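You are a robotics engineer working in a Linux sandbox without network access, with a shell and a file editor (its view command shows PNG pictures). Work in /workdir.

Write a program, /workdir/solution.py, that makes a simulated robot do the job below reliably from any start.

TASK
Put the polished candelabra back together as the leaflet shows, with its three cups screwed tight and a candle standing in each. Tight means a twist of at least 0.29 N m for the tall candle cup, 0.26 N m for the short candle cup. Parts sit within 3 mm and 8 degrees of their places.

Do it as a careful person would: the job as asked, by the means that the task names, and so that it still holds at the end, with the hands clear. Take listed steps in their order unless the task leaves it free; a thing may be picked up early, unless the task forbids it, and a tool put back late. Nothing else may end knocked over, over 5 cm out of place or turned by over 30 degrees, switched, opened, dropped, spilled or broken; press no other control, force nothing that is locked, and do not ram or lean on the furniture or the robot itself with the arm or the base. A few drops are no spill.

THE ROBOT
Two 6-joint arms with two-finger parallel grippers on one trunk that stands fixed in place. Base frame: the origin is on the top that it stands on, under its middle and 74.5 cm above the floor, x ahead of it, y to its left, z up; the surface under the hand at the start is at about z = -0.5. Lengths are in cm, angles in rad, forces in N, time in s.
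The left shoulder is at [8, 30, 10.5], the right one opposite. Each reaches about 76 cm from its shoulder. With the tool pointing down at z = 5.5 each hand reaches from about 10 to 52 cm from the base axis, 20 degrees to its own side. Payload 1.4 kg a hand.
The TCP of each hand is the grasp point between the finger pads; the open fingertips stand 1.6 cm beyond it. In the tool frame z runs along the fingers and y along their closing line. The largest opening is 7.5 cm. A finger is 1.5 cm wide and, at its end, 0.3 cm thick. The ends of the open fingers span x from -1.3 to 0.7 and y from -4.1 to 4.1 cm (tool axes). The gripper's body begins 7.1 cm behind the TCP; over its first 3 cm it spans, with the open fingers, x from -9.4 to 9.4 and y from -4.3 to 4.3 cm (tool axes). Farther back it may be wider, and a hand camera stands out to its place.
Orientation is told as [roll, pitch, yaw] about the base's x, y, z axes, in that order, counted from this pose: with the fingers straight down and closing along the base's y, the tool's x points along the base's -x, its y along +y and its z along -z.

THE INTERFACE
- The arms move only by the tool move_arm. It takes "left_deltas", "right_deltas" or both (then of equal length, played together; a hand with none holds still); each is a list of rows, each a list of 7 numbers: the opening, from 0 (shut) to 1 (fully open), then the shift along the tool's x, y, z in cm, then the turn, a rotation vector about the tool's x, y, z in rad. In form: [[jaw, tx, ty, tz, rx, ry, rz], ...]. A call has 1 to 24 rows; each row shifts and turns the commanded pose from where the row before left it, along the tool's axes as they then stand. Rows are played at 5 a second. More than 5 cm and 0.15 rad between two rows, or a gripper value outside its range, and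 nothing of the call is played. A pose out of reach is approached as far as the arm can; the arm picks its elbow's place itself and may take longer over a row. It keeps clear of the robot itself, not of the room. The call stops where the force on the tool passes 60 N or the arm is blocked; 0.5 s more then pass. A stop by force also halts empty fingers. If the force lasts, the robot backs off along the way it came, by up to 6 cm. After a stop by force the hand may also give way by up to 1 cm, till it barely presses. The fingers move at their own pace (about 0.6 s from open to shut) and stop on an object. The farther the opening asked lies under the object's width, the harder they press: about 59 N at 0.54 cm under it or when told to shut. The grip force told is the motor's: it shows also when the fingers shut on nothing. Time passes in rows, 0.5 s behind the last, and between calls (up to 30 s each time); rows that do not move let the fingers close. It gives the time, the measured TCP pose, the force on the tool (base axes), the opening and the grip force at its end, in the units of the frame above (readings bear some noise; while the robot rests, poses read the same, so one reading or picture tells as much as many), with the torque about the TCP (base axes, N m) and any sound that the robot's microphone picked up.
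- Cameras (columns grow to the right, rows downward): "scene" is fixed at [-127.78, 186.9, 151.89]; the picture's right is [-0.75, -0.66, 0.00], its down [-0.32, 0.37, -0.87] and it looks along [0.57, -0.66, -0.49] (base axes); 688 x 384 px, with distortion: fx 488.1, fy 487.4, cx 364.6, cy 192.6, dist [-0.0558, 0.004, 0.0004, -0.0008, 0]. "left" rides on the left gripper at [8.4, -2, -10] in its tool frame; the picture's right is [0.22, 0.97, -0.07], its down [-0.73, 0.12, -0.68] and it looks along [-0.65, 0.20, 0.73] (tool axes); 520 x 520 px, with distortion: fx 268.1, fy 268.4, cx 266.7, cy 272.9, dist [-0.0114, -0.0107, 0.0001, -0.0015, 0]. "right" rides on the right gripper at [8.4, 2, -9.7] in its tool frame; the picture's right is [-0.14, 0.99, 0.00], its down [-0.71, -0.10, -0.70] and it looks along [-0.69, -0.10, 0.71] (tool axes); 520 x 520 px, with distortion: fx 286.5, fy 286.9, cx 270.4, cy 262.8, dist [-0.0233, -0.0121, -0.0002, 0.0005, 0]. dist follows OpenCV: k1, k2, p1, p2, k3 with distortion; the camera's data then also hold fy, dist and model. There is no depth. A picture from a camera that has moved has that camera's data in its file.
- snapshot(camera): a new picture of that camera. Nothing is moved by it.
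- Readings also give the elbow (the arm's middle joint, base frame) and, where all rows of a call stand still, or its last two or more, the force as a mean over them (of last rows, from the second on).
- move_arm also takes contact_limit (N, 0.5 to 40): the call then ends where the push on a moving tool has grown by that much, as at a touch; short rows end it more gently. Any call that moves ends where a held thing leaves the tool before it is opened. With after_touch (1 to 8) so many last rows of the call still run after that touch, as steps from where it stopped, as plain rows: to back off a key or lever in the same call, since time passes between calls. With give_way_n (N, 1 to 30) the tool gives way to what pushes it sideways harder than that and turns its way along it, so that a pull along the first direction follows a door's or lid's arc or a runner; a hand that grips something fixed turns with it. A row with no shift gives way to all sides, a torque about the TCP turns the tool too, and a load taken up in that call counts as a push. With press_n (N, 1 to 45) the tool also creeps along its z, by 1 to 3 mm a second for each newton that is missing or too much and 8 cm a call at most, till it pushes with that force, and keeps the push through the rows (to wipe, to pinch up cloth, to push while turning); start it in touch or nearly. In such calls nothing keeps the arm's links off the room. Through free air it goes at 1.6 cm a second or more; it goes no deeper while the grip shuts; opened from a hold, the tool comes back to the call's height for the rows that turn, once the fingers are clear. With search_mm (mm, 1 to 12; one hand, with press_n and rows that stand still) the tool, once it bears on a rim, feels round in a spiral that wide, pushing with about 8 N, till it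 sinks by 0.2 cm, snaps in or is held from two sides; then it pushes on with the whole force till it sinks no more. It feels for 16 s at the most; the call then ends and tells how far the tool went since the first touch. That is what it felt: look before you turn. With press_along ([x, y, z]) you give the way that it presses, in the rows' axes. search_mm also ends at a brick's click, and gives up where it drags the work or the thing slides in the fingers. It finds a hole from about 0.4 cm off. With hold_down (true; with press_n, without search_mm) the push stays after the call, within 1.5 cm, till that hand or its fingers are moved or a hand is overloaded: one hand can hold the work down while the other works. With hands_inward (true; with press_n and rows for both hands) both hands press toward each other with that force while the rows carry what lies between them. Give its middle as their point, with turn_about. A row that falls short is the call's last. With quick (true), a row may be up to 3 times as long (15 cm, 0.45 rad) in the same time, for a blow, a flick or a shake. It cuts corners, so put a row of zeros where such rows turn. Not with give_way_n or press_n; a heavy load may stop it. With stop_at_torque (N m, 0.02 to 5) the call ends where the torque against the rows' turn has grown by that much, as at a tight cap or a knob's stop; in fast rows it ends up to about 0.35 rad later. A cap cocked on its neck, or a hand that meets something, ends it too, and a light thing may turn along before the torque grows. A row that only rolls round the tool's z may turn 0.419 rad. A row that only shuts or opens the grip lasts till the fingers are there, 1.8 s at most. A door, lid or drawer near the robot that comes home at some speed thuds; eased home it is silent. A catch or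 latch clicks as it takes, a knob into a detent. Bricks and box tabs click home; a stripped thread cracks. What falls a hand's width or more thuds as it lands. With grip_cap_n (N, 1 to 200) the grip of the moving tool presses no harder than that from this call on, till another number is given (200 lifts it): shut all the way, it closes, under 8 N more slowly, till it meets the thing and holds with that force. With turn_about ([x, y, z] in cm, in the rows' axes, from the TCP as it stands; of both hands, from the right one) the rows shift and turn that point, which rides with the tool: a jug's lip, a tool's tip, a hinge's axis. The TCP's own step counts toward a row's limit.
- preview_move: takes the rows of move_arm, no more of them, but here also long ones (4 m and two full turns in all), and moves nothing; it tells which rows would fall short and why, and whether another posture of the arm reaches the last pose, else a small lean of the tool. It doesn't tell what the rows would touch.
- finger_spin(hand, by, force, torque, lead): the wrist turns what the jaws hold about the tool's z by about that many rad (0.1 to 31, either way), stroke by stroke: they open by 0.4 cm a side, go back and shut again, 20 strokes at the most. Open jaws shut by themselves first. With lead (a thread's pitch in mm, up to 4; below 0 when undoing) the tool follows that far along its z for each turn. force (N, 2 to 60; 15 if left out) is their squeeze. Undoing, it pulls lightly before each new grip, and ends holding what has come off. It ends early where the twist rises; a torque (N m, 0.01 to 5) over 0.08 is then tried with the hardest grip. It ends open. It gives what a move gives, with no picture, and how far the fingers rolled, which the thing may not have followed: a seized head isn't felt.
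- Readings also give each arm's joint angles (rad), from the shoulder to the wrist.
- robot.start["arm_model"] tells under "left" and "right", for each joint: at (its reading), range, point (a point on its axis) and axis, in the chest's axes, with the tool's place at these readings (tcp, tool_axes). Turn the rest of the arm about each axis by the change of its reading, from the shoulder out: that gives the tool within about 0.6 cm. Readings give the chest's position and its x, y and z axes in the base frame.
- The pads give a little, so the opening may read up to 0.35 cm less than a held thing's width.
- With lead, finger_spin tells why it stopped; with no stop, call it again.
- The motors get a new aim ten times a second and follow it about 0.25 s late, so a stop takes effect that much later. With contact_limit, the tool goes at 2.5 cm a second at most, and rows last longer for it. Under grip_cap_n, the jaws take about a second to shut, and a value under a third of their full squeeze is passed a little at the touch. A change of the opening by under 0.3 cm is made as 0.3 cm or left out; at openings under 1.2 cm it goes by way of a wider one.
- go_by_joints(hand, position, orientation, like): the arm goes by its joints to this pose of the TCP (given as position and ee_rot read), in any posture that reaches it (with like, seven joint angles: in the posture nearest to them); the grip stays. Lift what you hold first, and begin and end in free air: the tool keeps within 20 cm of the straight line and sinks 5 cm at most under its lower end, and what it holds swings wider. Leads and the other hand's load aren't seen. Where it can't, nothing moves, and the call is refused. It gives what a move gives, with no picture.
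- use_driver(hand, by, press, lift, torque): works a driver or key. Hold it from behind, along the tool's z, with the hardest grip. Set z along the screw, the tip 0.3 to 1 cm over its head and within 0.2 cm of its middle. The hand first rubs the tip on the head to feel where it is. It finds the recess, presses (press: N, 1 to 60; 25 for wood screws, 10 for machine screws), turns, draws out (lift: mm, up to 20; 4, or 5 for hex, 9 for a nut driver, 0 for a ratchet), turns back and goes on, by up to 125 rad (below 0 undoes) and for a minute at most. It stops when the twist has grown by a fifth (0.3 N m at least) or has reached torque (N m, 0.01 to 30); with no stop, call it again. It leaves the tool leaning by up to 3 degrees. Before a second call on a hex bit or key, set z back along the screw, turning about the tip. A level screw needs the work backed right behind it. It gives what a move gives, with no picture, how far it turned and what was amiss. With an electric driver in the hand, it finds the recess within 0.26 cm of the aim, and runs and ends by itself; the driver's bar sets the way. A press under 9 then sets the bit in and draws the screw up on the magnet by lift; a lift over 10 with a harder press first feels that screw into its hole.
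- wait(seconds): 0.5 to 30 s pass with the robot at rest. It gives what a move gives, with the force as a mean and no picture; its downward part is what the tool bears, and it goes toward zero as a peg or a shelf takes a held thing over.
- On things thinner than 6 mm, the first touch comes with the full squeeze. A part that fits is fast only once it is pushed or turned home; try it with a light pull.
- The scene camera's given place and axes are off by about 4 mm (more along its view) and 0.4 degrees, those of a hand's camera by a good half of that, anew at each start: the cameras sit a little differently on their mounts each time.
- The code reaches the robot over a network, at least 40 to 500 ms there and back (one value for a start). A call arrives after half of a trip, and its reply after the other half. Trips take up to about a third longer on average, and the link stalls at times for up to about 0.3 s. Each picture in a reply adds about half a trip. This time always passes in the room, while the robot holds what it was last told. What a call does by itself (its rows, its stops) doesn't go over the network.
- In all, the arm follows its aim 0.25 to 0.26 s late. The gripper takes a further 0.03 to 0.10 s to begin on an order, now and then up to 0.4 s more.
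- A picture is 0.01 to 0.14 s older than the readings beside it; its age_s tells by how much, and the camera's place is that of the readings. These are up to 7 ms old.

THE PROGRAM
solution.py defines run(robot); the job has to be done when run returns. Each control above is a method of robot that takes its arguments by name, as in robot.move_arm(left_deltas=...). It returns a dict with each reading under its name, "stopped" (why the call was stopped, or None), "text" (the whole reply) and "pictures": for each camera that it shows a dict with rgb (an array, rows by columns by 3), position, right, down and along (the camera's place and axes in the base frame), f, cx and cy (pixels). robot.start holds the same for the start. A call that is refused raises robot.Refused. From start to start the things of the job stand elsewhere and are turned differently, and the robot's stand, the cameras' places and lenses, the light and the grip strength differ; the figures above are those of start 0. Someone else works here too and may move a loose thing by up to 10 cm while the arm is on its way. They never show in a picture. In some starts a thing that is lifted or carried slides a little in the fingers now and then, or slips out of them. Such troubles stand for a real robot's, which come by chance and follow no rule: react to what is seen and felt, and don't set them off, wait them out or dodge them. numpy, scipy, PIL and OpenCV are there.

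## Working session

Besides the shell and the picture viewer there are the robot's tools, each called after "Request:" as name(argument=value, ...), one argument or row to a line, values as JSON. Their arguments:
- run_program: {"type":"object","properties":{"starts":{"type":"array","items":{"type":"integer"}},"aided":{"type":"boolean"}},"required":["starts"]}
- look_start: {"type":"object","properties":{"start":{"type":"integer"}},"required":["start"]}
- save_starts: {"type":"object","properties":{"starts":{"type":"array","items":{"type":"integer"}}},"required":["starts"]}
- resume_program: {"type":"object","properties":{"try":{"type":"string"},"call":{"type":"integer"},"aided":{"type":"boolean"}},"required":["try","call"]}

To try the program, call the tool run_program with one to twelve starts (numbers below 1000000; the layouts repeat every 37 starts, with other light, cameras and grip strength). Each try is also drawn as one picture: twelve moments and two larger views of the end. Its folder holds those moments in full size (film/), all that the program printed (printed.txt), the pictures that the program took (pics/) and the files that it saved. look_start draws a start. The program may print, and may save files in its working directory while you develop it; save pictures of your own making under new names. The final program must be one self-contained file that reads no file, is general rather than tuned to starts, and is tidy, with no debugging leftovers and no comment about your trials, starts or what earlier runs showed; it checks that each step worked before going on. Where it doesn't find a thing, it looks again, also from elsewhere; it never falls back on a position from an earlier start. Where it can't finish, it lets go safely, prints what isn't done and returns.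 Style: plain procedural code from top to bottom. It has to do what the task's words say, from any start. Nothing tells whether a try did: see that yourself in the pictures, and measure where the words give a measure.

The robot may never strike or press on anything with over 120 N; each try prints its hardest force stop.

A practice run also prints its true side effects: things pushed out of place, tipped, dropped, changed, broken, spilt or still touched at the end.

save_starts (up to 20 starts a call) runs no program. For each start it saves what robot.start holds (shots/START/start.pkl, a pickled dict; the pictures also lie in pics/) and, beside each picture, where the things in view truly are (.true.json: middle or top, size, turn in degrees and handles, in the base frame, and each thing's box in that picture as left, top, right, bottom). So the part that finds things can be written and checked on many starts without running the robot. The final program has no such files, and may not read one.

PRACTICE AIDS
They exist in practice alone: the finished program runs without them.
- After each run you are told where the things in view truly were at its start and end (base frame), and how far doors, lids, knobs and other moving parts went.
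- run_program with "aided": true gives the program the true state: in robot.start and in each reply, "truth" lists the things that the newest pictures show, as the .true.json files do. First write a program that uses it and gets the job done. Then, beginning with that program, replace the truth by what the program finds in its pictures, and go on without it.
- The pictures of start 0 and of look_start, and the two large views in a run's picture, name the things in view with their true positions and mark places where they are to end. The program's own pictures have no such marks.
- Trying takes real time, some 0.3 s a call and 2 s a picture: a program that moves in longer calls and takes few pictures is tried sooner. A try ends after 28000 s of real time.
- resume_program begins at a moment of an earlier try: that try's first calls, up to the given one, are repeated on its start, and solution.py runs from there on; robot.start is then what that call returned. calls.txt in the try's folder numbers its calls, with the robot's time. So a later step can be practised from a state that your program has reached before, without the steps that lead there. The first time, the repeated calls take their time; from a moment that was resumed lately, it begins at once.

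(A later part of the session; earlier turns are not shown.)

```bash
cd /workdir/dev; cat src/l_run.py; cat main.py
```

```text
# ---------------------------------------------------------------- the job

# Motor angles of the right arm, for either arm, from which its camera sees the table from many sides.
SURVEY = [[-0.12, -0.56, 1.98, 1.3, 0.4, 1.48], [0.52, 0.56, 1.17, 1.35, -1.0, 1.71],
          [-0.21, -0.23, 2.09, 1.12, -1.1, 1.68], [0.55, -0.37, 2.35, 0.2, -0.82, 1.4],
          [0.58, 0.29, 1.53, 1.38, -1.13, 0.0], [1.12, 0.02, 1.47, 1.25, -0.1, -0.99],
          [1.41, -0.24, 2.15, 1.13, 0.95, -1.57], [-0.16, -0.33, 1.87, 1.42, 0.12, -1.78]]
SURVEY_MIDDLE = np.array([34.0, 0, 0])
RACK_HOLES = [(19.05, 9.45, 0), (24.3, 9.45, 0), (29.55, 9.45, 0)]
TRIES_PER_STEP = 7


def begin(robot):
    note_readings(robot.start)
    for hand, arm in ARM.items():
        arm.update(aim=read_pose(robot.start, hand), opening=FULL_OPENING, sag=np.zeros(6), claims=[])
        note_mount(robot.start, hand)


def map_room(views):
    """Calibrates the arms, and finds the board, the leaflet and the robot's own stand."""
    if calibrate(views) > 0.003:
        raise Trouble('the pictures do not fit together')
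    board = find_board(views)
    level_frame(board, views)
    for hand, arm in ARM.items():
        arm['p'], arm['R'] = true_pose(hand, arm['q'])
    for view in views:
        view['hands'] = hand_things(*view['tool'], view['width'])
    table = board['p'][2] - BOARD_THICKNESS
    THINGS.update(board=board, ground=dict(board, kind='ground'), fence=dict(board, kind='fence', size=1.0),
                  foot=dict(board, kind='foot'), leaflet=find_leaflet(views, board),
                  mast=make_thing('mast', [0, 0, table], np.eye(3)))
    for hand in SIDE:
        column = make_thing('column', [*shoulder(hand)[:2], table], np.eye(3))
        plate = fit(dict(column, kind='plate'), views, [column], leeway(0.5, 0.1, yaw=0.01), (8, 5, 3))
        THINGS.update({hand + ' plate': plate, hand + ' column': dict(plate, kind='column')})
    log('board', board['p'], board['size'], [THINGS[h + ' plate']['p'] for h in SIDE])  #dev


def survey(robot):
    """The first views all over the table, with more of them if the board lies far to one side."""
    views = []
    for hand in SIDE:
        sweep(robot, hand, np.array([ARM[hand]['q'][0], 0.2, 1.25, 1.3, 0, 0]))
        sweep(robot, hand, mirrored(hand, PARK))
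    for hand in SIDE:
        for q in SURVEY:
            sweep(robot, hand, mirrored(hand, q))
            views.append(take_view(robot, hand))
        sweep(robot, hand, mirrored(hand, PARK))
    map_room(views)
    if norm(THINGS['board']['p'] - SURVEY_MIDDLE) > 13:
        views += look_around(robot, 0)
        map_room(views)
    return views


def look_around(robot, again):
    """New views all over the table. The more often it looks again, the more they differ and the farther they go."""
    views = []
    for hand in SIDE:
        poses = mirrored(hand, SURVEY + [[q[0] - 0.7, *q[1:]] for q in SURVEY if again > 1])
        poses[:, 0] += heading(THINGS['board']['p'] - shoulder(hand)) - heading(SURVEY_MIDDLE - shoulder(hand))
        for usual in poses:
            q = usual + RANDOM.normal(size=(12, 6)) * np.linspace(0.03 * again, 0.2, 12)[:, None]
            p, R = true_pose(hand, q)
            free = (clearance(hand, p, R, FULL_OPENING) > 3) & (joint_margin(hand, p, R) > 0.03) & (p[:, 2] > 10)
            with suppress(NoWay):
                if free.any():
                    travel(robot, hand, q[free.argmax()], FULL_OPENING)
                    views.append(take_view(robot, hand))
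        park(robot, hand)
    return views


def find_candelabra(views):
    if check_candelabra(nearest_views(views, middle_of(THINGS['foot']), 6)) > 0.45:
        return
    old = with_load('foot')
    for foot in find_things(views, ['foot'], all_but('foot', *riders('foot'))):
        yaw = wrap(heading(foot['R'][:, 0]) - heading(old['R'][:, 0]), np.pi / 2)
        note_with_load('foot', dict(old, p=foot['p'], R=about(2, yaw) @ old['R']))
        if check_candelabra(nearest_views(views, middle_of(foot), 6)) > 0.45:
            return
    note_with_load('foot', old)
    raise Trouble('the foot of the candelabra is not to be seen')


def check_seats(views):
    """Sees whether the parts that nothing holds down still sit right, and whether the next one does already."""
    doubtful = [name for name in STEPS if name not in MOUNTED][:1]
    for name in doubtful:
        note_mounted(name)
    for name in reversed(STEPS):
        if name in MOUNTED - TIGHTENED and HELD_DOWN_BY.get(name) not in MOUNTED:
            goal = seat(name)
            nearest = nearest_views(views, middle_of(goal), 6)
            thing = fit(goal, nearest, all_but(name), leeway(0.2, 0.4, 0.06, 0.1), (8, 5, 3, 2))
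            log('seat', name, '%.2f' % likeness(thing, nearest, all_but(name)), diff(thing, goal), name in doubtful)  #dev
            least = 0.65 if name in doubtful else 0.42
            if likeness(thing, nearest, all_but(name)) < least or not sits_right(thing, name):
                MOUNTED.discard(name)
                del THINGS[name]


def take_stock(views):
    """Finds the candelabra, the parts that are on it and those that are not."""
    board = THINGS['board']
    for name in STEPS.keys() - MOUNTED:
        THINGS.pop(name, None)
    find_candelabra(views)
    check_seats(views)
    wanted = [name for name in STEPS if name not in MOUNTED]
    likely = [dict(board, kind='candle', p=to_world(board, hole)) for hole in RACK_HOLES]
    likely += [dict(seat(name), p=seat(name)['p'] + height * UP)
               for name in wanted[:1] for height in (0.2, 1.0, entry_depth(name))]
    found = find_things(views, [STEPS[name][0] for name in wanted], all_but(*wanted), likely)
    log('STOCK', DEV.pop('how', []))  #dev
    # What is caught on the candelabra comes first; the rest is shared out from left to right.
    found.sort(key=lambda thing: (thing['p'][2] < board['p'][2] + 8, -thing['p'][1]))
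    for name in wanted:
        kinds = [thing['kind'] for thing in found]
        THINGS.pop(name, None)
        if STEPS[name][0] in kinds:
            THINGS[name] = found.pop(kinds.index(STEPS[name][0]))
            log('found', name, middle_of(THINGS[name]), THINGS[name]['R'][:, 2])  #dev
            if name == wanted[0] and sits_right(THINGS[name], name):
                note_mounted(name)


def put_aside(robot, hand):
    """Sets what a hand holds on the board by touch."""
    for spot in stopovers(None, held_thing(hand), 8):
        with suppress(Trouble):
            carry_over(robot, hand, spot, HOVER)
            lower(robot, hand, *pose_for(hand, spot))
            let_go(robot, hand)
        if not HELD[hand]:
            return back_off(robot, hand)


def make_safe(robot):
    """Sets down what is held, opens the hands and takes them clear."""
    for hand, arm in ARM.items():
        arm['claims'] = []
        with suppress(Trouble, robot.Refused):
            if arm['opening'] == 0:
                set_jaws(robot, hand, 0.0)
                if HELD[hand] is None or arm['width'] < 0.3 or sits_right(held_thing(hand), steps_left()[0]):
                    let_go(robot, hand)
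    for hand, arm in 2 * list(ARM.items()):
        with suppress(Trouble, robot.Refused):
            if clearance(hand, arm['p'][None], arm['R'][None], arm['width'], HELD[hand])[0] < 2:
                back_off(robot, hand)
    for hand in 2 * sorted(SIDE, key=lambda hand: HELD[hand] is not None):
        with suppress(Trouble, robot.Refused):
            if HELD[hand]:
                put_aside(robot, hand)
            park(robot, hand)


def mount(robot, name):
    DEV['tag'] = name; save('before ' + name)  #dev
    if name not in THINGS:
        raise Trouble('no %s was found' % STEPS[name][0])
    if name not in MOUNTED:
        hand = fetch(robot, name)
        put_on(robot, hand, name)
        centre, HELD[hand] = held_thing(hand)['p'], None
        note_mounted(name)
        if name in TWISTS:
            with suppress(NoWay):
                park(robot, OTHER[hand])
            start_thread(robot, hand, name, centre)
        let_go(robot, hand)
        back_off(robot, hand)
    if name in TWISTS:
        save('before screwing ' + name)  #dev
        screw_tight(robot, name)
        TIGHTENED.add(name)
    check_seated(robot, name)


def steps_left():
    return [name for name in STEPS if name not in (TIGHTENED if name in TWISTS else MOUNTED)]


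def run(robot):
    """Goes through the steps. After the last one, and after any trouble, it looks at everything afresh."""
    robot, resumed = start_dev(robot)  #dev
    begin(robot)
    rounds = Counter()
    while (again := rounds[len(steps_left())]) < TRIES_PER_STEP:
        try:
            if not resumed.pop():  #dev
                take_stock(look_around(robot, again) if THINGS else survey(robot))
            if not steps_left():
                return
            if STEPS.keys() - THINGS.keys() and not again:
                raise Trouble('not all parts were found')
            for name in steps_left():
                mount(robot, name)
        except (Trouble, robot.Refused, ValueError, LookupError, cv2.error) as trouble:
            print('Taking a new look:', trouble)
            if dev_trouble(trouble): break  #dev
        if THINGS:
            make_safe(robot)
        rounds[len(steps_left())] += 1
    print('Not done:', ', '.join(steps_left()) or 'the last look at the finished candelabra')


FRESH = True
START = int(os.getcwd().split('start')[-1].split('_')[0] if 'start' in os.getcwd() else 0)
if START // 1000 == 37:
    DROPR = np.random.default_rng(START); DROPPED = {n: DROPR.choice(['pick_up', 'sweep', 'sweep', 'sweep']) for n in list(STEPS)[4:]}
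    DROPPED['left pan'] = 'flip'
    def dropping(fn):
        f = globals()[fn]
        def g(robot, hand, *a):
            how = DROPPED.get(DEV['tag']); due = (how == fn or (how, fn) == ('flip', 'pick_up')) and DEV['tag'] not in DEV['done'] and (fn != 'sweep' or HELD[hand])
            if due and fn == 'sweep': a = [aimed_angles(hand) + DROPR.uniform(0.1, 0.8) * (a[0] - aimed_angles(hand))]
            r = f(robot, hand, *a)
            if due:
                DEV['done'].append(DEV['tag']); log('DROP', how, middle_of(held_thing(hand)))
                if how == 'flip':
                    q = DROPR.uniform(JOINT_LOW + .12, JOINT_HIGH - .12, (600000, 6)); p, R = true_pose(hand, q); l = to_local(THINGS['board'], p)
                    c = (R @ HELD[hand]['R'])[:, 2, 2] + .03 * p[:, 2] + .3 * np.abs(R[:, 2, 1]) + 9 * ((np.abs(l[:, :2]) > [26, 9]).any(1) | (q[:, 2] < .7) | (R[:, 2, 2] > .25) | (norm(l[:, :2]) < 13))
                    k = np.argsort(c)[:600]; k = k[clearance(hand, p[k], R[k], 7.5, HELD[hand]) > 2.5]
                    for j in k[:5]:
                        try: travel(robot, hand, q[j]); log('DROP flipped', held_thing(hand)['R'][:, 2], p[j]); break
                        except NoWay: pass
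                set_jaws(robot, hand, min(7.5, ARM[hand]['width'] + 0.9 + 2 * (how == 'flip'))); time.sleep(1)
                if how == 'flip': back_off(robot, hand)
                set_jaws(robot, hand, 0.0); raise Trouble('dropped')
            return r
        globals()[fn] = g
    for fn in 'pick_up', 'sweep', 'line_up': dropping(fn)
    def screw_tight(robot, name): pass
    def dev_trouble(trouble, f=dev_trouble): f(trouble); return DEV['troubles'].count(DEV['tag']) >= 5 or DEV['clock'] > 3300
```

```bash
cd /workdir/dev; cat src/j_fetch.py; cat t7.py
```

```text
# ---------------------------------------------------------------- picking up and setting down

def held_thing(hand, tool=None):
    p, R = tool or (ARM[hand]['p'], ARM[hand]['R'])
    return dict(HELD[hand], p=p + R @ HELD[hand]['p'], R=R @ HELD[hand]['R'])


def note_held(hand, thing, tool):
    HELD[hand] = dict(thing, p=(thing['p'] - tool[0]) @ tool[1], R=tool[1].T @ thing['R'])


def is_upright(thing):
    return thing['R'][2, 2] > 0.97


def close_on(robot, hand, thing, width):
    set_jaws(robot, hand, 0.0, grip_cap_n=25 if thing['kind'] == 'candle' else 200)
    if abs(ARM[hand]['width'] - width) > 0.6:
        set_jaws(robot, hand, 0.0)
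    if abs(ARM[hand]['width'] - width) > 0.6:
        log('bad width', rd(hand))  #dev
        raise Trouble('the fingers did not close on the %s' % thing['kind'])


def let_go(robot, hand):
    """Takes the strain off what a hand holds, and opens the fingers."""
    arm = ARM[hand]
    glide(robot, hand, arm['p'], arm['R'])
    HELD[hand] = None
    set_jaws(robot, hand, min(arm['width'] + SPARE, FULL_OPENING))
    arm['sag'] = np.zeros(6)


def lift_to(robot, hand, p, R, step=1.0):
    """Raises a hand. If the whole candelabra hangs on the part that it holds, puts that back and lets go."""
    start = ARM[hand]['p'], ARM[hand]['R']
    reply = glide(robot, hand, p, R, step)
    sure(reply)
    if HELD[hand] and reply[hand + '_ft_force'][2] < -10:
        glide(robot, hand, *start, 0.3)
        let_go(robot, hand)
        raise Trouble('a part is fast on the candelabra')


def back_off(robot, hand, distance=HOVER):
    """Draws a hand up and away, as far as it can go."""
    arm = ARM[hand]
    p = arm['p'] + np.linspace(0, distance, 11)[:, None] * way_out(arm['R'])
    R = np.tile(arm['R'], (11, 1, 1))
    gaps = clearance(hand, p, R, arm['width'])
    free = np.cumprod((joint_margin(hand, p, R) > 0) & (gaps > min(gaps[0], 0) - 0.3)).sum()
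    if free > 1:
        lift_to(robot, hand, p[free - 1], arm['R'])


def pick_up(robot, hand, name, around, grip, way):
    thing, arm = THINGS[name], ARM[hand]
    width = grip[WIDTH] * thing['size']
    p, R = grip_poses(thing, around, grip)
    room = clearance(hand, p[None], R[None], width + LEAST_SPARE, ignore=[name], low=True)[0]
    opening = min(width + LEAST_SPARE + room, width + SPARE, FULL_OPENING)
    travel(robot, hand, motor_angles(hand, p + HOVER * way, R), opening)
    spread = leeway(0.5, 0.05, 0.01 if is_upright(thing) else 0.05, 0.15)
    for _ in range(2):
        seen, rating = find_again(thing, [take_view(robot, hand)], all_but(name), spread)
        log('pick look', name, DEV['nv'] - 1, '%.2f' % rating, diff(seen, thing))  #dev
        if rating < 0.5:
            raise Trouble('the %s is no longer where it was' % thing['kind'])
        if thing['kind'] != 'arm':
            seen['R'] = swing(thing['R'][:, 2], seen['R'][:, 2]) @ thing['R']
        height = (arm['p'] - p) @ way
        THINGS[name] = thing = seen
        p, R = grip_poses(thing, around, grip)
        if height > 1:
            sure(glide(robot, hand, p + height * way, R))
        reach(robot, hand, p, R, 0.08)
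    log('at grip', arm['p'] - p, rd(hand))  #dev
    close_on(robot, hand, thing, width)
    log('shut', arm['p'] - p, rd(hand))  #dev
    note_held(hand, THINGS.pop(name), (p, R))
    lift_to(robot, hand, p + HOVER * way, R)
    arm['sag'] = np.zeros(6)
    check_held(hand, [take_view(robot, hand)])


def check_held(hand, views):
    """Sees how the fingers hold their thing now. The first view is the hand's own."""
    was = held_thing(hand, views[0]['tool'])
    thing, rating = find_again(was, views, all_but(), leeway(0.4, 0.4, 0.15, 0.15))
    log('held', views[0]['n'], '%.2f' % rating, diff(thing, was))  #dev
    if rating < 0.35 or ARM[hand]['width'] < 1:
        raise Trouble('the %s is not in the fingers as it should be' % thing['kind'])
    note_held(hand, thing, views[0]['tool'])


def carry_over(robot, hand, goal, lift, room_to_turn=0):
    """Carries what a hand holds to above its goal, if wanted with room for some steps of clockwise turning."""
    R = goal['R'] @ about(2, turns_around(goal)) @ HELD[hand]['R'].T
    p = goal['p'] - R @ HELD[hand]['p']
    rating = np.max([rate_poses(hand, p + short * UP, R, ARM[hand]['width'], lift - short) - 9 * short
                     for short in (0, 0.6, 1.5)], 0)
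    k = (rating + 0.2 * sum(np.maximum(np.roll(rating, step + 1), -5) for step in range(room_to_turn))).argmax()
    if rating[k] == -np.inf:
        raise Trouble('the %s cannot be put down as it is held' % goal['kind'])
    travel(robot, hand, motor_angles(hand, p[k] + lift * UP, R[k]))


def pose_for(hand, goal):
    """The tool pose, near the present one, that puts the held thing at its goal."""
    now = held_thing(hand)['R']
    R = swing(now[:, 2], goal['R'][:, 2])
    if goal['kind'] == 'arm':
        R = about(2, wrap(heading(goal['R'][:, 0]) - heading(now[:, 0]), np.pi)) @ R
    R = R @ ARM[hand]['R']
    return goal['p'] - R @ HELD[hand]['p'], R


def watch(robot, hand, goal, height, ignore=()):
    """Brings the other hand's camera to where it sees a point over a goal, across the view of the working hand."""
    p, R = pose_for(hand, goal)
    point = goal['p'] + height * UP
    own = unit((camera_pose(hand, p, R, ERROR[hand])[0] - point) * [1, 1, 0])

    def liking(offsets):
        return -3 * np.abs(unit(offsets) @ own) - 3 * np.abs(unit(offsets)[:, 2] - 0.25) - 0.12 * norm(offsets)

    ARM[hand]['claims'] = [(p + lift * UP, R) for lift in (0, HOVER)]
    look_at(robot, OTHER[hand], point, liking, ignore)
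    ARM[hand]['claims'] = []
    o = camera_pose(OTHER[hand], ARM[OTHER[hand]]['p'], ARM[OTHER[hand]]['R'], ERROR[OTHER[hand]])[0] - point; log('watch d %.1f along %.2f up %.2f' % (norm(o), unit(o) @ own, unit(o)[2]))  #dev


def lower(robot, hand, p, R):
    """Lowers the tool towards a pose, and a little past it, till what it holds bears on something."""
    arm, pushes = ARM[hand], []
    start = height = arm['p'][2] - p[2]
    while height > -0.5:
        height -= 1.0 if 1.3 < height < start - 2.6 else 0.3
        reply = follow(robot, hand, [p + height * UP], [R])
        pushes.append(reply[hand + '_ft_force'][2])
        behind = arm['p'][2] - p[2] - height
        log('  down %.2f' % height, arm['p'] - p - height * UP, rd(hand).split('F')[1])  #dev
        bears = pushes[-1] - np.median(pushes) > (3.5 if height < 0.5 else 6)
        if reply['stopped'] or behind > (0.15 if bears else 0.55):
            return
        if len(pushes) == 1:
            trim(hand, p + height * UP, R, 0.6)


def set_down(robot, hand, goal):
    """Puts what a hand holds on the board. Gives the thing as it lies there."""
    carry_over(robot, hand, goal, HOVER)
    watch(robot, hand, goal, 2.5)
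    for height in 2.0, 0.7:
        views = both_views(robot, hand)
        check_held(hand, views)
        shot('down', views, [held_thing(hand, views[0]['tool'])], middle_of(held_thing(hand)))  #dev
        p, R = pose_for(hand, goal)
        reach(robot, hand, p + height * UP, R, 0.15)
    lower(robot, hand, p, R)
    let_go(robot, hand)
    back_off(robot, hand)
    spread = leeway(0.8, 0.05, 0.01 if is_upright(goal) else 0.08, 0.3)
    thing, rating = find_again(goal, both_views(robot, hand), all_but(), spread)
    log('set down', DEV['nv'] - 2, '%.2f' % rating, diff(thing, goal))  #dev
    if rating < 0.5:
        raise Trouble('the %s did not stay as it was put' % goal['kind'])
    return thing


def plan_nudge(robot, name):
    """A hand, its rotation and its path, to push a thing with shut fingertips to where there is more room."""
    thing, count, plans = THINGS[name], 30000, []
    body = to_world(thing, body_and_halo(thing['kind'])[0])
    pushes = 4 * about(2, AROUND)[..., 0]
    room = sum(np.minimum(distance_to(all_but(name), body + share * pushes[:, None] + height * UP).min(1), 4) / 2
               for share in (0.25, 0.5, 1) for height in (0, 6))
    room -= 0.5 * np.maximum(np.abs(to_local(THINGS['board'], body.mean(0) + pushes)[:, :2]) - BOARD_HALF + 8, 0).sum(1)
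    for hand in SIDE:
        leans = turn(RANDOM.normal(size=(3000, 3)) * [0.4, 0.7, 0])
        turns = about(2, RANDOM.uniform(0, 2 * np.pi, len(leans))) @ leans @ DOWN
        over = rate_poses(hand, body.mean(0) + UP - 1.3 * turns[..., 2], turns, SHUT, HOVER, [], [name], SLANT)
        R, k = turns[RANDOM.choice(np.argsort(-over)[:60], count)], RANDOM.choice(np.argsort(-room)[:16], count)
        tips = RANDOM.choice(body, count) - RANDOM.uniform(0.1, 0.8, (count, 1)) * pushes[k]
        near = np.abs(distance_to([thing], tips) - 0.6) < 0.35
        tips, R, k = tips[near], R[near], k[near]
        p = tips - 1.3 * R[..., 2]
        rating = np.minimum(rate_poses(hand, p, R, SHUT, HOVER, [thing], [name], SLANT),
                            rate_poses(hand, p + pushes[k], R, SHUT, HOVER, [], [name], SLANT))
        rating += room[k] - np.abs(np.cross(tips - body.mean(0), unit(pushes[k]))) @ [1.5, 1.5, 0.7]
        for i in np.argsort(-rating)[:min(np.isfinite(rating).sum(), 30)]:
            lift, push = HOVER * way_out(R[i], SLANT), pushes[k[i]]
            plans.append((rating[i], hand, R[i], p[i] + [lift, 0 * lift, push, push + lift]))
    for _, hand, R, path in sorted(plans, key=lambda plan: -plan[0]):
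        if is_allowed(robot, hand, path, R, 0):
            log('nudge', name, hand, '%.1f' % _, path[1] + 1.3 * R[:, 2] - middle_of(thing), path[2] - path[1], R[:, 2])  #dev
            return hand, R, path
    raise Trouble('no hand can get at the %s' % thing['kind'])


def nudge(robot, name):
    hand, R, path = plan_nudge(robot, name)
    travel(robot, hand, motor_angles(hand, path[0], R), 0.0)
    reach(robot, hand, 0.4 * path[0] + 0.6 * path[1], R, 0.1)
    SHUNNED.append((hand, path[1], R))
    for p in path[1:3]:
        glide(robot, hand, p, R, 0.3, contact_limit=15)
    glide(robot, hand, ARM[hand]['p'] + path[3] - path[2], R)


def fetch(robot, name):
    """Gets a step's part into a hand, with a grip that suits its seat. Gives the hand."""
    for _ in range(4):
        park_both(robot)
        plan = plan_fetch(robot, name)
        if plan is None:
            nudge(robot, name)
            raise Trouble('the %s had to be pushed free' % STEPS[name][0])
        hand, around, grip, way, stopover = plan
        pick_up(robot, hand, name, around, grip, way)
        if stopover is None:
            return hand
        THINGS[name] = set_down(robot, hand, stopover)
    raise Trouble('the %s cannot be gripped to suit its seat' % STEPS[name][0])


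import sys
exec(open('/workdir/dev/off.py').read())
cv2.setNumThreads(1)
L=[]; log=lambda *a:L.append(a)
DEV['no resting']=int(os.environ.get('NR',0)); ims=[]
for a in sys.argv[2:]:
    r,*cs=a.split(':')
    for c,ns in stocks(r).items():
        if cs and str(c) not in cs: continue
        V,T=load_stock(r,ns); L.clear(); t0=time.process_time(); was=set(MOUNTED); TIGHTENED.clear()
        try: take_stock(V)
        except Trouble as e: print(r,c,e); continue
        o=[]
        for t in T:
            k=min([k for k in STEPS if k in THINGS and STEPS[k][0]==t['kind']],key=lambda k:norm(middle_of(THINGS[k])-t['c']),default=None)
            if t['kind']=='foot': continue
            e,l=(norm(middle_of(THINGS[k])-t['c']),np.degrees(angle_between(THINGS[k]['R'][:,2],UP))-t['tilt']) if k else (99,0)
            if e>.95 or abs(l)>9:
                o.append('!! %s %s t%d e%.1f l%d'%(t['kind'],t['c'],t['tilt'],e,l))
                ims+=[label(overlay(v,all_but(),t['c'],4.5 if t['kind']!='candle' else 7,240),'%s %d %s'%(r[9:],c,t['kind'])) for v in (nearest_views(V,t['c'])*5)[:5]]
        how=[x for l in L if l[0]=='STOCK' for x in l[1]]
        print(r[9:],c,len(V),'%.0fs'%(time.process_time()-t0),[h for h in how if 'anyhow' in h or float(h[-4:])<.7],[l[1:3] for l in L if l[0]=='seat' and float(l[2])<.65],was^MOUNTED or '',*o,flush=True)
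if ims: tile(ims[:30],5,sys.argv[1])
print(rss())
```

```bash
cd /workdir/dev; cat src/k_mount.py; cat src/d_models.py
```

```text
# ---------------------------------------------------------------- putting parts on

# Where to try, around the place that the pictures give, when a part does not go on.
PECKS = np.vstack([np.zeros((2, 3)), circle(0.07, 0, sides=5), circle(0.15, 0, sides=8)])

# A part that stays higher than this over its seat has caught on something.
CAUGHT = {'stem': 1.0, 'arm': 0.5, 'tall cup': 0.8, 'pan': 0.6, 'short cup': 0.75, 'candle': 1.0}


def riders(name):
    """The mounted parts that a part carries, also by way of others."""
    carried = [other for other in STEPS if other in MOUNTED and STEPS[other][1] == name]
    return [rider for other in carried for rider in [other] + riders(other)]


def with_load(name):
    thing, load = THINGS[name], [THINGS[rider] for rider in riders(name)]
    return dict(thing, load=[dict(part, p=to_local(thing, part['p']), R=thing['R'].T @ part['R']) for part in load])


def note_with_load(name, thing):
    THINGS[name] = make_thing(thing['kind'], thing['p'], thing['R'], thing['size'])
    THINGS.update(zip(riders(name), load_of(thing)))


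def check_candelabra(views, held=()):
    """Sees where the candelabra stands now, and how the arm is turned on its rod. Gives the likeness."""
    others = all_but('foot', *riders('foot')) + list(held)
    foot, rating = find_again(with_load('foot'), views, others, leeway(0.4, 0.01, yaw=0.08), 0.45)
    log('   foot', diff(foot, THINGS['foot']), '%.2f' % rating, 'yaw %.1f' % np.degrees(heading(foot['R'][:, 0]) - heading(THINGS['board']['R'][:, 0])))  #dev
    if rating > 0.3:
        note_with_load('foot', foot)
        if 'arm' in MOUNTED:
            others = all_but('arm', *riders('arm')) + list(held)
            note_with_load('arm', fit(with_load('arm'), views, others, leeway(1e-4, 1e-4, yaw=0.03), (8, 4, 3)))
            log('   arm', diff(THINGS['arm'], seat('arm')))  #dev
    return rating


def measure(robot, hand, name):
    """Sees with both cameras how the held part stands to its seat. Gives the tool pose that would seat it."""
    kind, carrier, place, depth = STEPS[name]
    views = both_views(robot, hand)
    tool = views[0]['tool']
    if check_candelabra(views, [held_thing(hand, tool)]) < 0.3:
        raise Trouble('the candelabra is no longer where it was')
    others = all_but(carrier, *riders(carrier)) + [held_thing(hand, tool)]
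    near = with_load(carrier)
    for radius, reaches in (3.0, (10, 6, 3, 2)), (0.9, (3, 2)):
        near, shifts = pinpoint(near, views, others, to_world(near, place + (depth - 0.5) * UP), radius, reaches)
        for view, shift in zip(views, shifts):
            view['p'] = view['p'] + shift
        log('   near', near['p'] - THINGS[carrier]['p'], 'view shift', shifts[0])  #dev
    check_held(hand, views)
    held = held_thing(hand, tool)
    note_held(hand, pinpoint(held, views, all_but(), held['p'], 3.0, (8, 4, 2))[0], tool)
    log('   pin', held_thing(hand, tool)['p'] - held['p']); shot(name, views, [near, held_thing(hand, tool)], to_world(near, place + (depth + 0.2) * UP))  #dev
    return pose_for(hand, dict(near, kind=kind, p=to_world(near, place)))


def line_up(robot, hand, name, p, R, height):
    """Holds the part at a height straight over its seat. Gives the tool pose that would seat it."""
    arm, above = ARM[hand], height * UP
    for _ in range(4):
        reach(robot, hand, p + above, R, 0.25)
        p, R = measure(robot, hand, name)
        log('line up', p + above - arm['p'], '%.1f' % np.degrees(norm(turn_vector(R @ arm['R'].T))))  #dev
        if norm(p + above - arm['p']) < 0.4 and norm(turn_vector(R @ arm['R'].T)) < 0.045:
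            break
    reach(robot, hand, p + above, R, 0.055)
    return p, R


def off_seat(hand, p, R):
    """How far the foot of the held part is from where a tool pose would put it."""
    return held_thing(hand)['p'] - held_thing(hand, (p, R))['p']


def put_on(robot, hand, name):
    """Lowers the held part onto its seat, or a cup onto its thread. Where it catches, lifts it and tries anew."""
    kind, arm = STEPS[name][0], ARM[hand]
    height = depth = entry_depth(name)
    carry_over(robot, hand, seat(name), depth + 2, 6 if 'cup' in kind else 0)
    watch(robot, hand, seat(name), depth + 0.3, [STEPS[name][1]])
    p, R = measure(robot, hand, name)
    for peck in PECKS:
        p, R = line_up(robot, hand, name, p, R, min(height, depth) + 0.6)
        lower(robot, hand, p + peck, R)
        felt = off_seat(hand, p, R)
        p, R = measure(robot, hand, name)
        seen = off_seat(hand, p, R)
        height = max(felt[2], seen[2]) if norm(felt[:2] + seen[:2]) < 1.6 else depth
        log('LOWERED', name, 'height %.2f' % height, felt, seen, 'peck', peck)  #dev
        if min(felt[2], seen[2]) < CAUGHT[kind] and height < depth - 0.2:
            return
        lift_to(robot, hand, arm['p'] + (height + 0.6 - felt[2]) * UP, arm['R'], 0.4)
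    raise Trouble('the %s does not go on' % kind)


def note_mounted(name):
    THINGS[name] = seat(name)
    MOUNTED.add(name)


def sits_right(thing, name):
    """Whether a part is down on its seat, or a cup on its thread, rather than caught over it."""
    off = thing['p'] - seat(name)['p']
    return norm(off[:2]) < 0.7 and abs(off[2]) < CAUGHT[thing['kind']] and angle_between(thing['R'][:, 2], UP) < 0.2


def check_seated(robot, name):
    """Looks whether a part sits where it should."""
    views = both_views(robot)
    check_candelabra(views)
    goal = seat(name)
    thing, rating = find_again(goal, views, all_but(name), leeway(0.15, 0.3, 0.05, 0.1 if name == 'arm' else 1e-4))
    log('SEATED', name, '%.2f' % rating, diff(thing, goal), truth(robot, name)); shot(name + ' end', views, [thing], middle_of(thing))  #dev
    if rating < 0.35 or not sits_right(thing, name):
        raise Trouble('the %s does not sit right' % goal['kind'])


# ---------------------------------------------------------------- screwing

# In N m, and well over what the task asks for, since the twist is only reckoned from the motors.
TIGHT = 0.43
SEAT_STIFFNESS = 1.8
TWISTS = {name: [0.03] * 3 for name in STEPS if 'cup' in name}


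def far_end(name, helper):
    """What the helping hand holds while a cup is screwed on, and the name of the part that it belongs to."""
    if name != 'tall cup':
        return THINGS[helper + ' pan'], helper + ' pan'
    return dict(THINGS['arm'], kind='arm end', p=to_world(THINGS['arm'], [-SIDE[helper] * STUD_X, 0, 0])), 'arm'


def plan_screwing(name):
    """The working hand, its grip, its first turn around the cup and its stroke; then the helper's turn and grip."""
    plans = []
    for hand in SIDE if name == 'tall cup' else name.split()[:1]:
        helper = OTHER[hand]
        handle, part = far_end(name, helper)
        holds, turns = GRIPS[handle['kind']], turns_around(handle)
        # The wrist gives way least along the fingers, so they should point the way that the arm's end pushes.
        rating = rate_grips(helper, handle, HOVER, part) + np.abs(np.outer(np.sin(holds[:, TILT]), np.sin(turns)))
        for hold in np.argsort(-rating.ravel())[:40:8]:
            i, j = np.unravel_index(hold, rating.shape)
            if rating[i, j] > -np.inf:
                ARM[helper]['claims'] = [grip_poses(handle, turns[j], holds[i])]
                free = rate_grips(hand, THINGS[name], 3, name)[:len(TILTS)] > -2.2
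                ARM[helper]['claims'] = []
                steps = np.cumprod([np.roll(free, step, 1) for step in range(20)], 0).sum(0) - 1
                merit = (steps >= 3) * 99 + steps - 15 * np.abs(TILTS[:, None] - 0.85)
                k, first = np.unravel_index(merit.argmax(), merit.shape)
                if steps[k, first] >= 3:
                    plans.append((steps[k, first] + 2 * rating[i, j], hand, GRIPS[THINGS[name]['kind']][k],
                                  turns_around(THINGS[name])[first], AROUND[steps[k, first]], turns[j], holds[i]))
    if not plans:
        raise Trouble('there is no room to turn the %s' % name)
    return max(plans, key=lambda plan: plan[0])[1:]


def spun(centre, p, R, angles):
    """A pose turned clockwise about an upright axis."""
    Z = about(2, -np.asarray(angles, float))
    return centre + Z @ (p - centre), Z @ R


def twist_missing(name):
    """By how much each twist that was felt on a cup, less the arm's own friction, falls short of tight."""
    felt = np.array(TWISTS[name])
    return TIGHT + np.clip(np.median(felt), 0, 0.12) - felt


def feels_tight(name):
    return twist_missing(name)[-2:].max() <= 0


def twist(robot, hand, name, centre, span):
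    """One clockwise stroke with a light push, in steps that shrink as the cup gets tight. Gives the angle turned."""
    arm, angle = ARM[hand], 0.0
    p, R = arm['p'] - 0.2 * UP, arm['R']
    o = []  #dev
    while angle < span:
        step = min(np.clip((twist_missing(name)[-6:].min() + 0.05) / SEAT_STIFFNESS, 0.03, 0.28), span + 0.03 - angle)
        reply = follow(robot, hand, *spun(centre, p, R, [angle + step / 2, angle + step]))
        sure(reply)
        angle += step
        moment = np.cross(arm['p'] - centre, reply[hand + '_ft_force']) / 100
        TWISTS[name].append(reply[hand + '_ft_torque'][2] + moment[2])
        o.append(TWISTS[name][-1])  #dev
        if step < 0.2 and angle < span: log('   tighten %.2f %.2f felt %.2f' % (angle, -turn_vector(arm['R'] @ R.T)[2], o[-1]), rd(hand).split('lag')[1], '| helper', rd(OTHER[hand]).split('lag')[1].split(' T ')[0])  #dev
        if feels_tight(name):
            break
    log('  stroke %.2f of %.2f' % (angle, span), np.array(o), rd(hand).split('F')[1], '| helper', rd(OTHER[hand]).split('lag')[1].split(' T ')[0])  #dev
    return angle


def start_thread(robot, hand, name, centre):
    """Turns a cup onto its thread with the grip that brought it, while it is still held straight."""
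    arm, angles = ARM[hand], np.arange(0.1, 1.6, 0.1)
    rating = rate_poses(hand, *spun(centre, arm['p'], arm['R'], angles), arm['width'], 3, ignore=[name])
    free = np.cumprod(rating > -2.2).sum()
    if free:
        twist(robot, hand, name, centre, angles[free - 1])


def hold_far_end(robot, helper, name, around, grip):
    width = grip[WIDTH] * THINGS['arm']['size']
    p, R = grip_poses(far_end(name, helper)[0], around, grip)
    travel(robot, helper, motor_angles(helper, p + HOVER * UP, R), width + SPARE)
    for _ in range(2):
        check_candelabra([take_view(robot, helper)])
        reach(robot, helper, *grip_poses(far_end(name, helper)[0], around, grip), 0.1)
    close_on(robot, helper, far_end(name, helper)[0], width)


def see_cup(robot, name):
    views = both_views(robot)
    check_candelabra(views)
    halfway = dict(THINGS[name], p=THINGS[name]['p'] + THREAD / 2 * UP)
    cup, rating = find_again(halfway, views, all_but(name), leeway(0.25, 0.15), 0.55)
    log('cup %.2f' % rating, cup['p'] - THINGS[name]['p'], truth(robot, name))  #dev
    if rating < 0.35:
        raise Trouble('the %s is not on its thread' % name)
    return cup


def screw_tight(robot, name):
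    """Screws a cup down till it feels tight in two grips running, while the other hand steadies the candelabra."""
    park_both(robot)
    hand, grip, first, span, hold_turn, hold = plan_screwing(name)
    log('screw plan', hand, np.array([grip[TILT], first, span, hold_turn, hold[TILT]]))  #dev
    helper, width = OTHER[hand], grip[WIDTH] * THINGS[name]['size']
    hold_far_end(robot, helper, name, hold_turn, hold)
    p, R = grip_poses(THINGS[name], first, grip)
    travel(robot, hand, motor_angles(hand, p + 3 * UP, R), width + SPARE)
    cup, was_tight = see_cup(robot, name), False
    for stroke in range(int(45 / span) + 2):
        reach(robot, hand, *grip_poses(cup, first, grip), 0.15)
        close_on(robot, hand, cup, width)
        angle = twist(robot, hand, name, cup['p'], span)
        let_go(robot, hand)
        if was_tight and feels_tight(name):
            let_go(robot, helper)
            back_off(robot, hand, 3)
            back_off(robot, helper, 3)
            return
        was_tight = feels_tight(name)
        if stroke % 5 == 4 or twist_missing(name)[-1] < TIGHT / 2:
            cup = see_cup(robot, name)
        back = np.linspace(angle, 0, int(angle / 0.14) + 2)
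        sure(follow(robot, hand, *spun(cup['p'], *grip_poses(cup, first, grip), back)))
    raise Trouble('the %s does not get tight' % name)


BOARD_HALF, BOARD_THICKNESS = (33.45, 16.25), 0.85
RACK = (16.1, 7.5, 0.0), (32.6, 11.4, 2.35)
PROFILES = {
    'stem': [(1.52, 0), (1.52, 0.45), (1.15, 0.8), (1.62, 1.45), (1.78, 2.05), (1.6, 2.85), (1.2, 3.9), (1.0, 4.9),
             (1.42, 5.35), (1.42, 5.72)],
    'tall cup': [(1.22, 0), (1.22, 0.5), (0.82, 0.95), (0.82, 1.9), (2.36, 2.52), (2.36, 2.76), (1.42, 2.85),
                 (1.42, 4.9), (1.52, 4.97), (1.52, 5.2)],
    'short cup': [(1.03, 0), (1.03, 0.35), (0.75, 0.6), (0.75, 1.15), (1.25, 1.5), (1.42, 1.9), (1.42, 3.5),
                  (1.52, 3.57), (1.52, 3.8)],
    'pan': [(1.66, 0), (2.5, 0.58), (2.5, 1.14)],
}
PAN_BORE, PAN_FLOOR = 2.22, 0.29
BORES = {'stem': [(0.72, 5.72), (0.72, 0)], 'tall cup': [(1.12, 5.2)], 'short cup': [(1.12, 3.8)],
         'pan': [(PAN_BORE, 1.14), (0.3, PAN_FLOOR), (0.3, 0), (1.66, 0)]}
SHAPES = {kind: make_shape(lathe(PROFILES[kind], BRASS), [(circle(*ring), BRASS) for ring in rings])
          for kind, rings in BORES.items()}
BANDS = [0, 2.8, 3.8, 4.9, 5.88, 7.02, 7.97, 8.93, 9.85]
SHAPES['candle'] = make_shape([lathe([(1, BANDS[k]), (1, BANDS[k + 1])], RED if k % 2 else WAX)[0] for k in range(8)]
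                              + lathe([(1, 9.85), (0.4, 11.48)], WAX))
SHAPES['board'] = make_shape(block(*RACK, WOOD), [(rectangle(32.33, 15.09, 0.13), WOOD)], spacing=1.0)

COLLAR_TOP, SQUARE_TOP, ROD_TOP = 3.08, 9.7, 11.18
SHAPES['foot'] = make_shape(
    block((-5.3, -5.3, 0), (5.3, 5.3, 1.38), DARK)
    + lathe([(4.45, 1.38), (4.45, 1.72), (3.23, 2.47), (1.78, 2.77), (1.78, COLLAR_TOP)], BRASS)
    + block((-0.47, -0.47, COLLAR_TOP), (0.47, 0.47, SQUARE_TOP), STEEL)
    + lathe([(0.37, SQUARE_TOP), (0.37, ROD_TOP)], STEEL))

HUB_HALF, HUB_TOP, STUD_X, STUD_TOP = 1.35, 1.12, 8.4, 2.49
SCROLL = np.array([[x, 1.6 * np.sin(2 * np.pi * (x - 1.15) / 6.4), 0.55]
                   for x in (1.3, 2, 2.5, 3, 3.5, 5.2, 5.7, 6.2, 6.7, 7.4)])
SHAPES['arm'] = make_shape(
    block((-HUB_HALF, -HUB_HALF, 0), (HUB_HALF, HUB_HALF, HUB_TOP), BRASS)
    + [piece for s in (1, -1) for piece in tube(SCROLL * [s, s, 1], 0.41, BRASS)
       + lathe([(1.1, 0), (1.41, 0.45), (1.41, HUB_TOP)], BRASS, s * STUD_X)
       + lathe([(0.24, HUB_TOP), (0.24, STUD_TOP)], STEEL, s * STUD_X)],
    [(rectangle(0.525, 0.525, HUB_TOP), BRASS)])

SHAPES['ground'] = make_shape(
    block((-33.45, -16.25, -9), (33.45, 16.25, 0), WOOD) + block((-99, -99, -30), (99, 99, -BOARD_THICKNESS), WOOD),
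    spacing=50)
SHAPES['leaflet'] = make_shape(
    [(np.array([[x, y, z] for x in (-21, 21) for y, z in ((0, 0.45), (15.0, 26.6), (19.3, 0))]), PAPER)], spacing=1.0)

# The hands keep out of these zones beside the board, where other things lie and stand.
SHAPES['fence'] = make_shape(block((42, -32, -1), (80, 3, 6.5), WOOD) + block((-99, -60, -1), (-58, 60, 30), WOOD)
                             + block((-99, -60, 30), (-64, 60, 60), WOOD), spacing=50)

# The robot's own stand and hands.
SHAPES['mast'] = make_shape(
    lathe([(5.6, 0), (5.4, 7), (3.7, 8), (3.3, 12)], DARK) + tube([(0, 0, 10), (-4, 0, 45)], 2.2, DARK), spacing=50)
SHAPES['plate'] = make_shape(block((-3.75, -11, 0), (3.75, 11, 1.1), DARK), spacing=0.5)
SHAPES['plinth'] = make_shape(block((-3.75, -11, -2), (3.75, 11, 5.3), DARK), spacing=50)
SHAPES['column'] = make_shape(tube([(0, 0, 0), (0, 0, 12)], 4.3, DARK), spacing=50)
FINGERTIP = np.array([[0.7, 0, 1.5], [-0.5, 0, 1.5], [0.7, 0.3, 1.5], [-0.5, 0.3, 1.5], [0.7, 0.8, -1.2],
                      [-3.0, 0.7, -1.2], [0.7, 0.2, -6.0], [0.7, 1.2, -6.0], [-7.5, 0.2, -6.0], [-7.5, 1.2, -6.0]])
FINGER_BACK = np.array([[0.7, 0.1, -1.2], [0.7, 0.8, -1.2], [-2.5, 0.5, -1.2], [0.7, 2.4, -5.2], [0.7, 2.4, -7.3],
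                        [0.7, 0.3, -7.3], [-4.0, 2.4, -7.3], [-4.0, 0.3, -7.3]])
SHAPES['finger'] = make_shape(
    [(FINGERTIP, DARK), (FINGER_BACK, DARK)] + block((-9.4, 0.2, -6.0), (-5.0, 1.4, -4.5), DARK), spacing=3)
SHAPES['palm'] = make_shape(
    block((-9.4, -4.4, -10), (0.9, 4.4, -6.3), DARK) + tube([(-4.4, 0, -10), (-4.4, 0, -20)], 3.6, DARK)
    + tube([(-2, 0, -11.5), (9, 0, -11.5)], 1.5, DARK), spacing=3)
```

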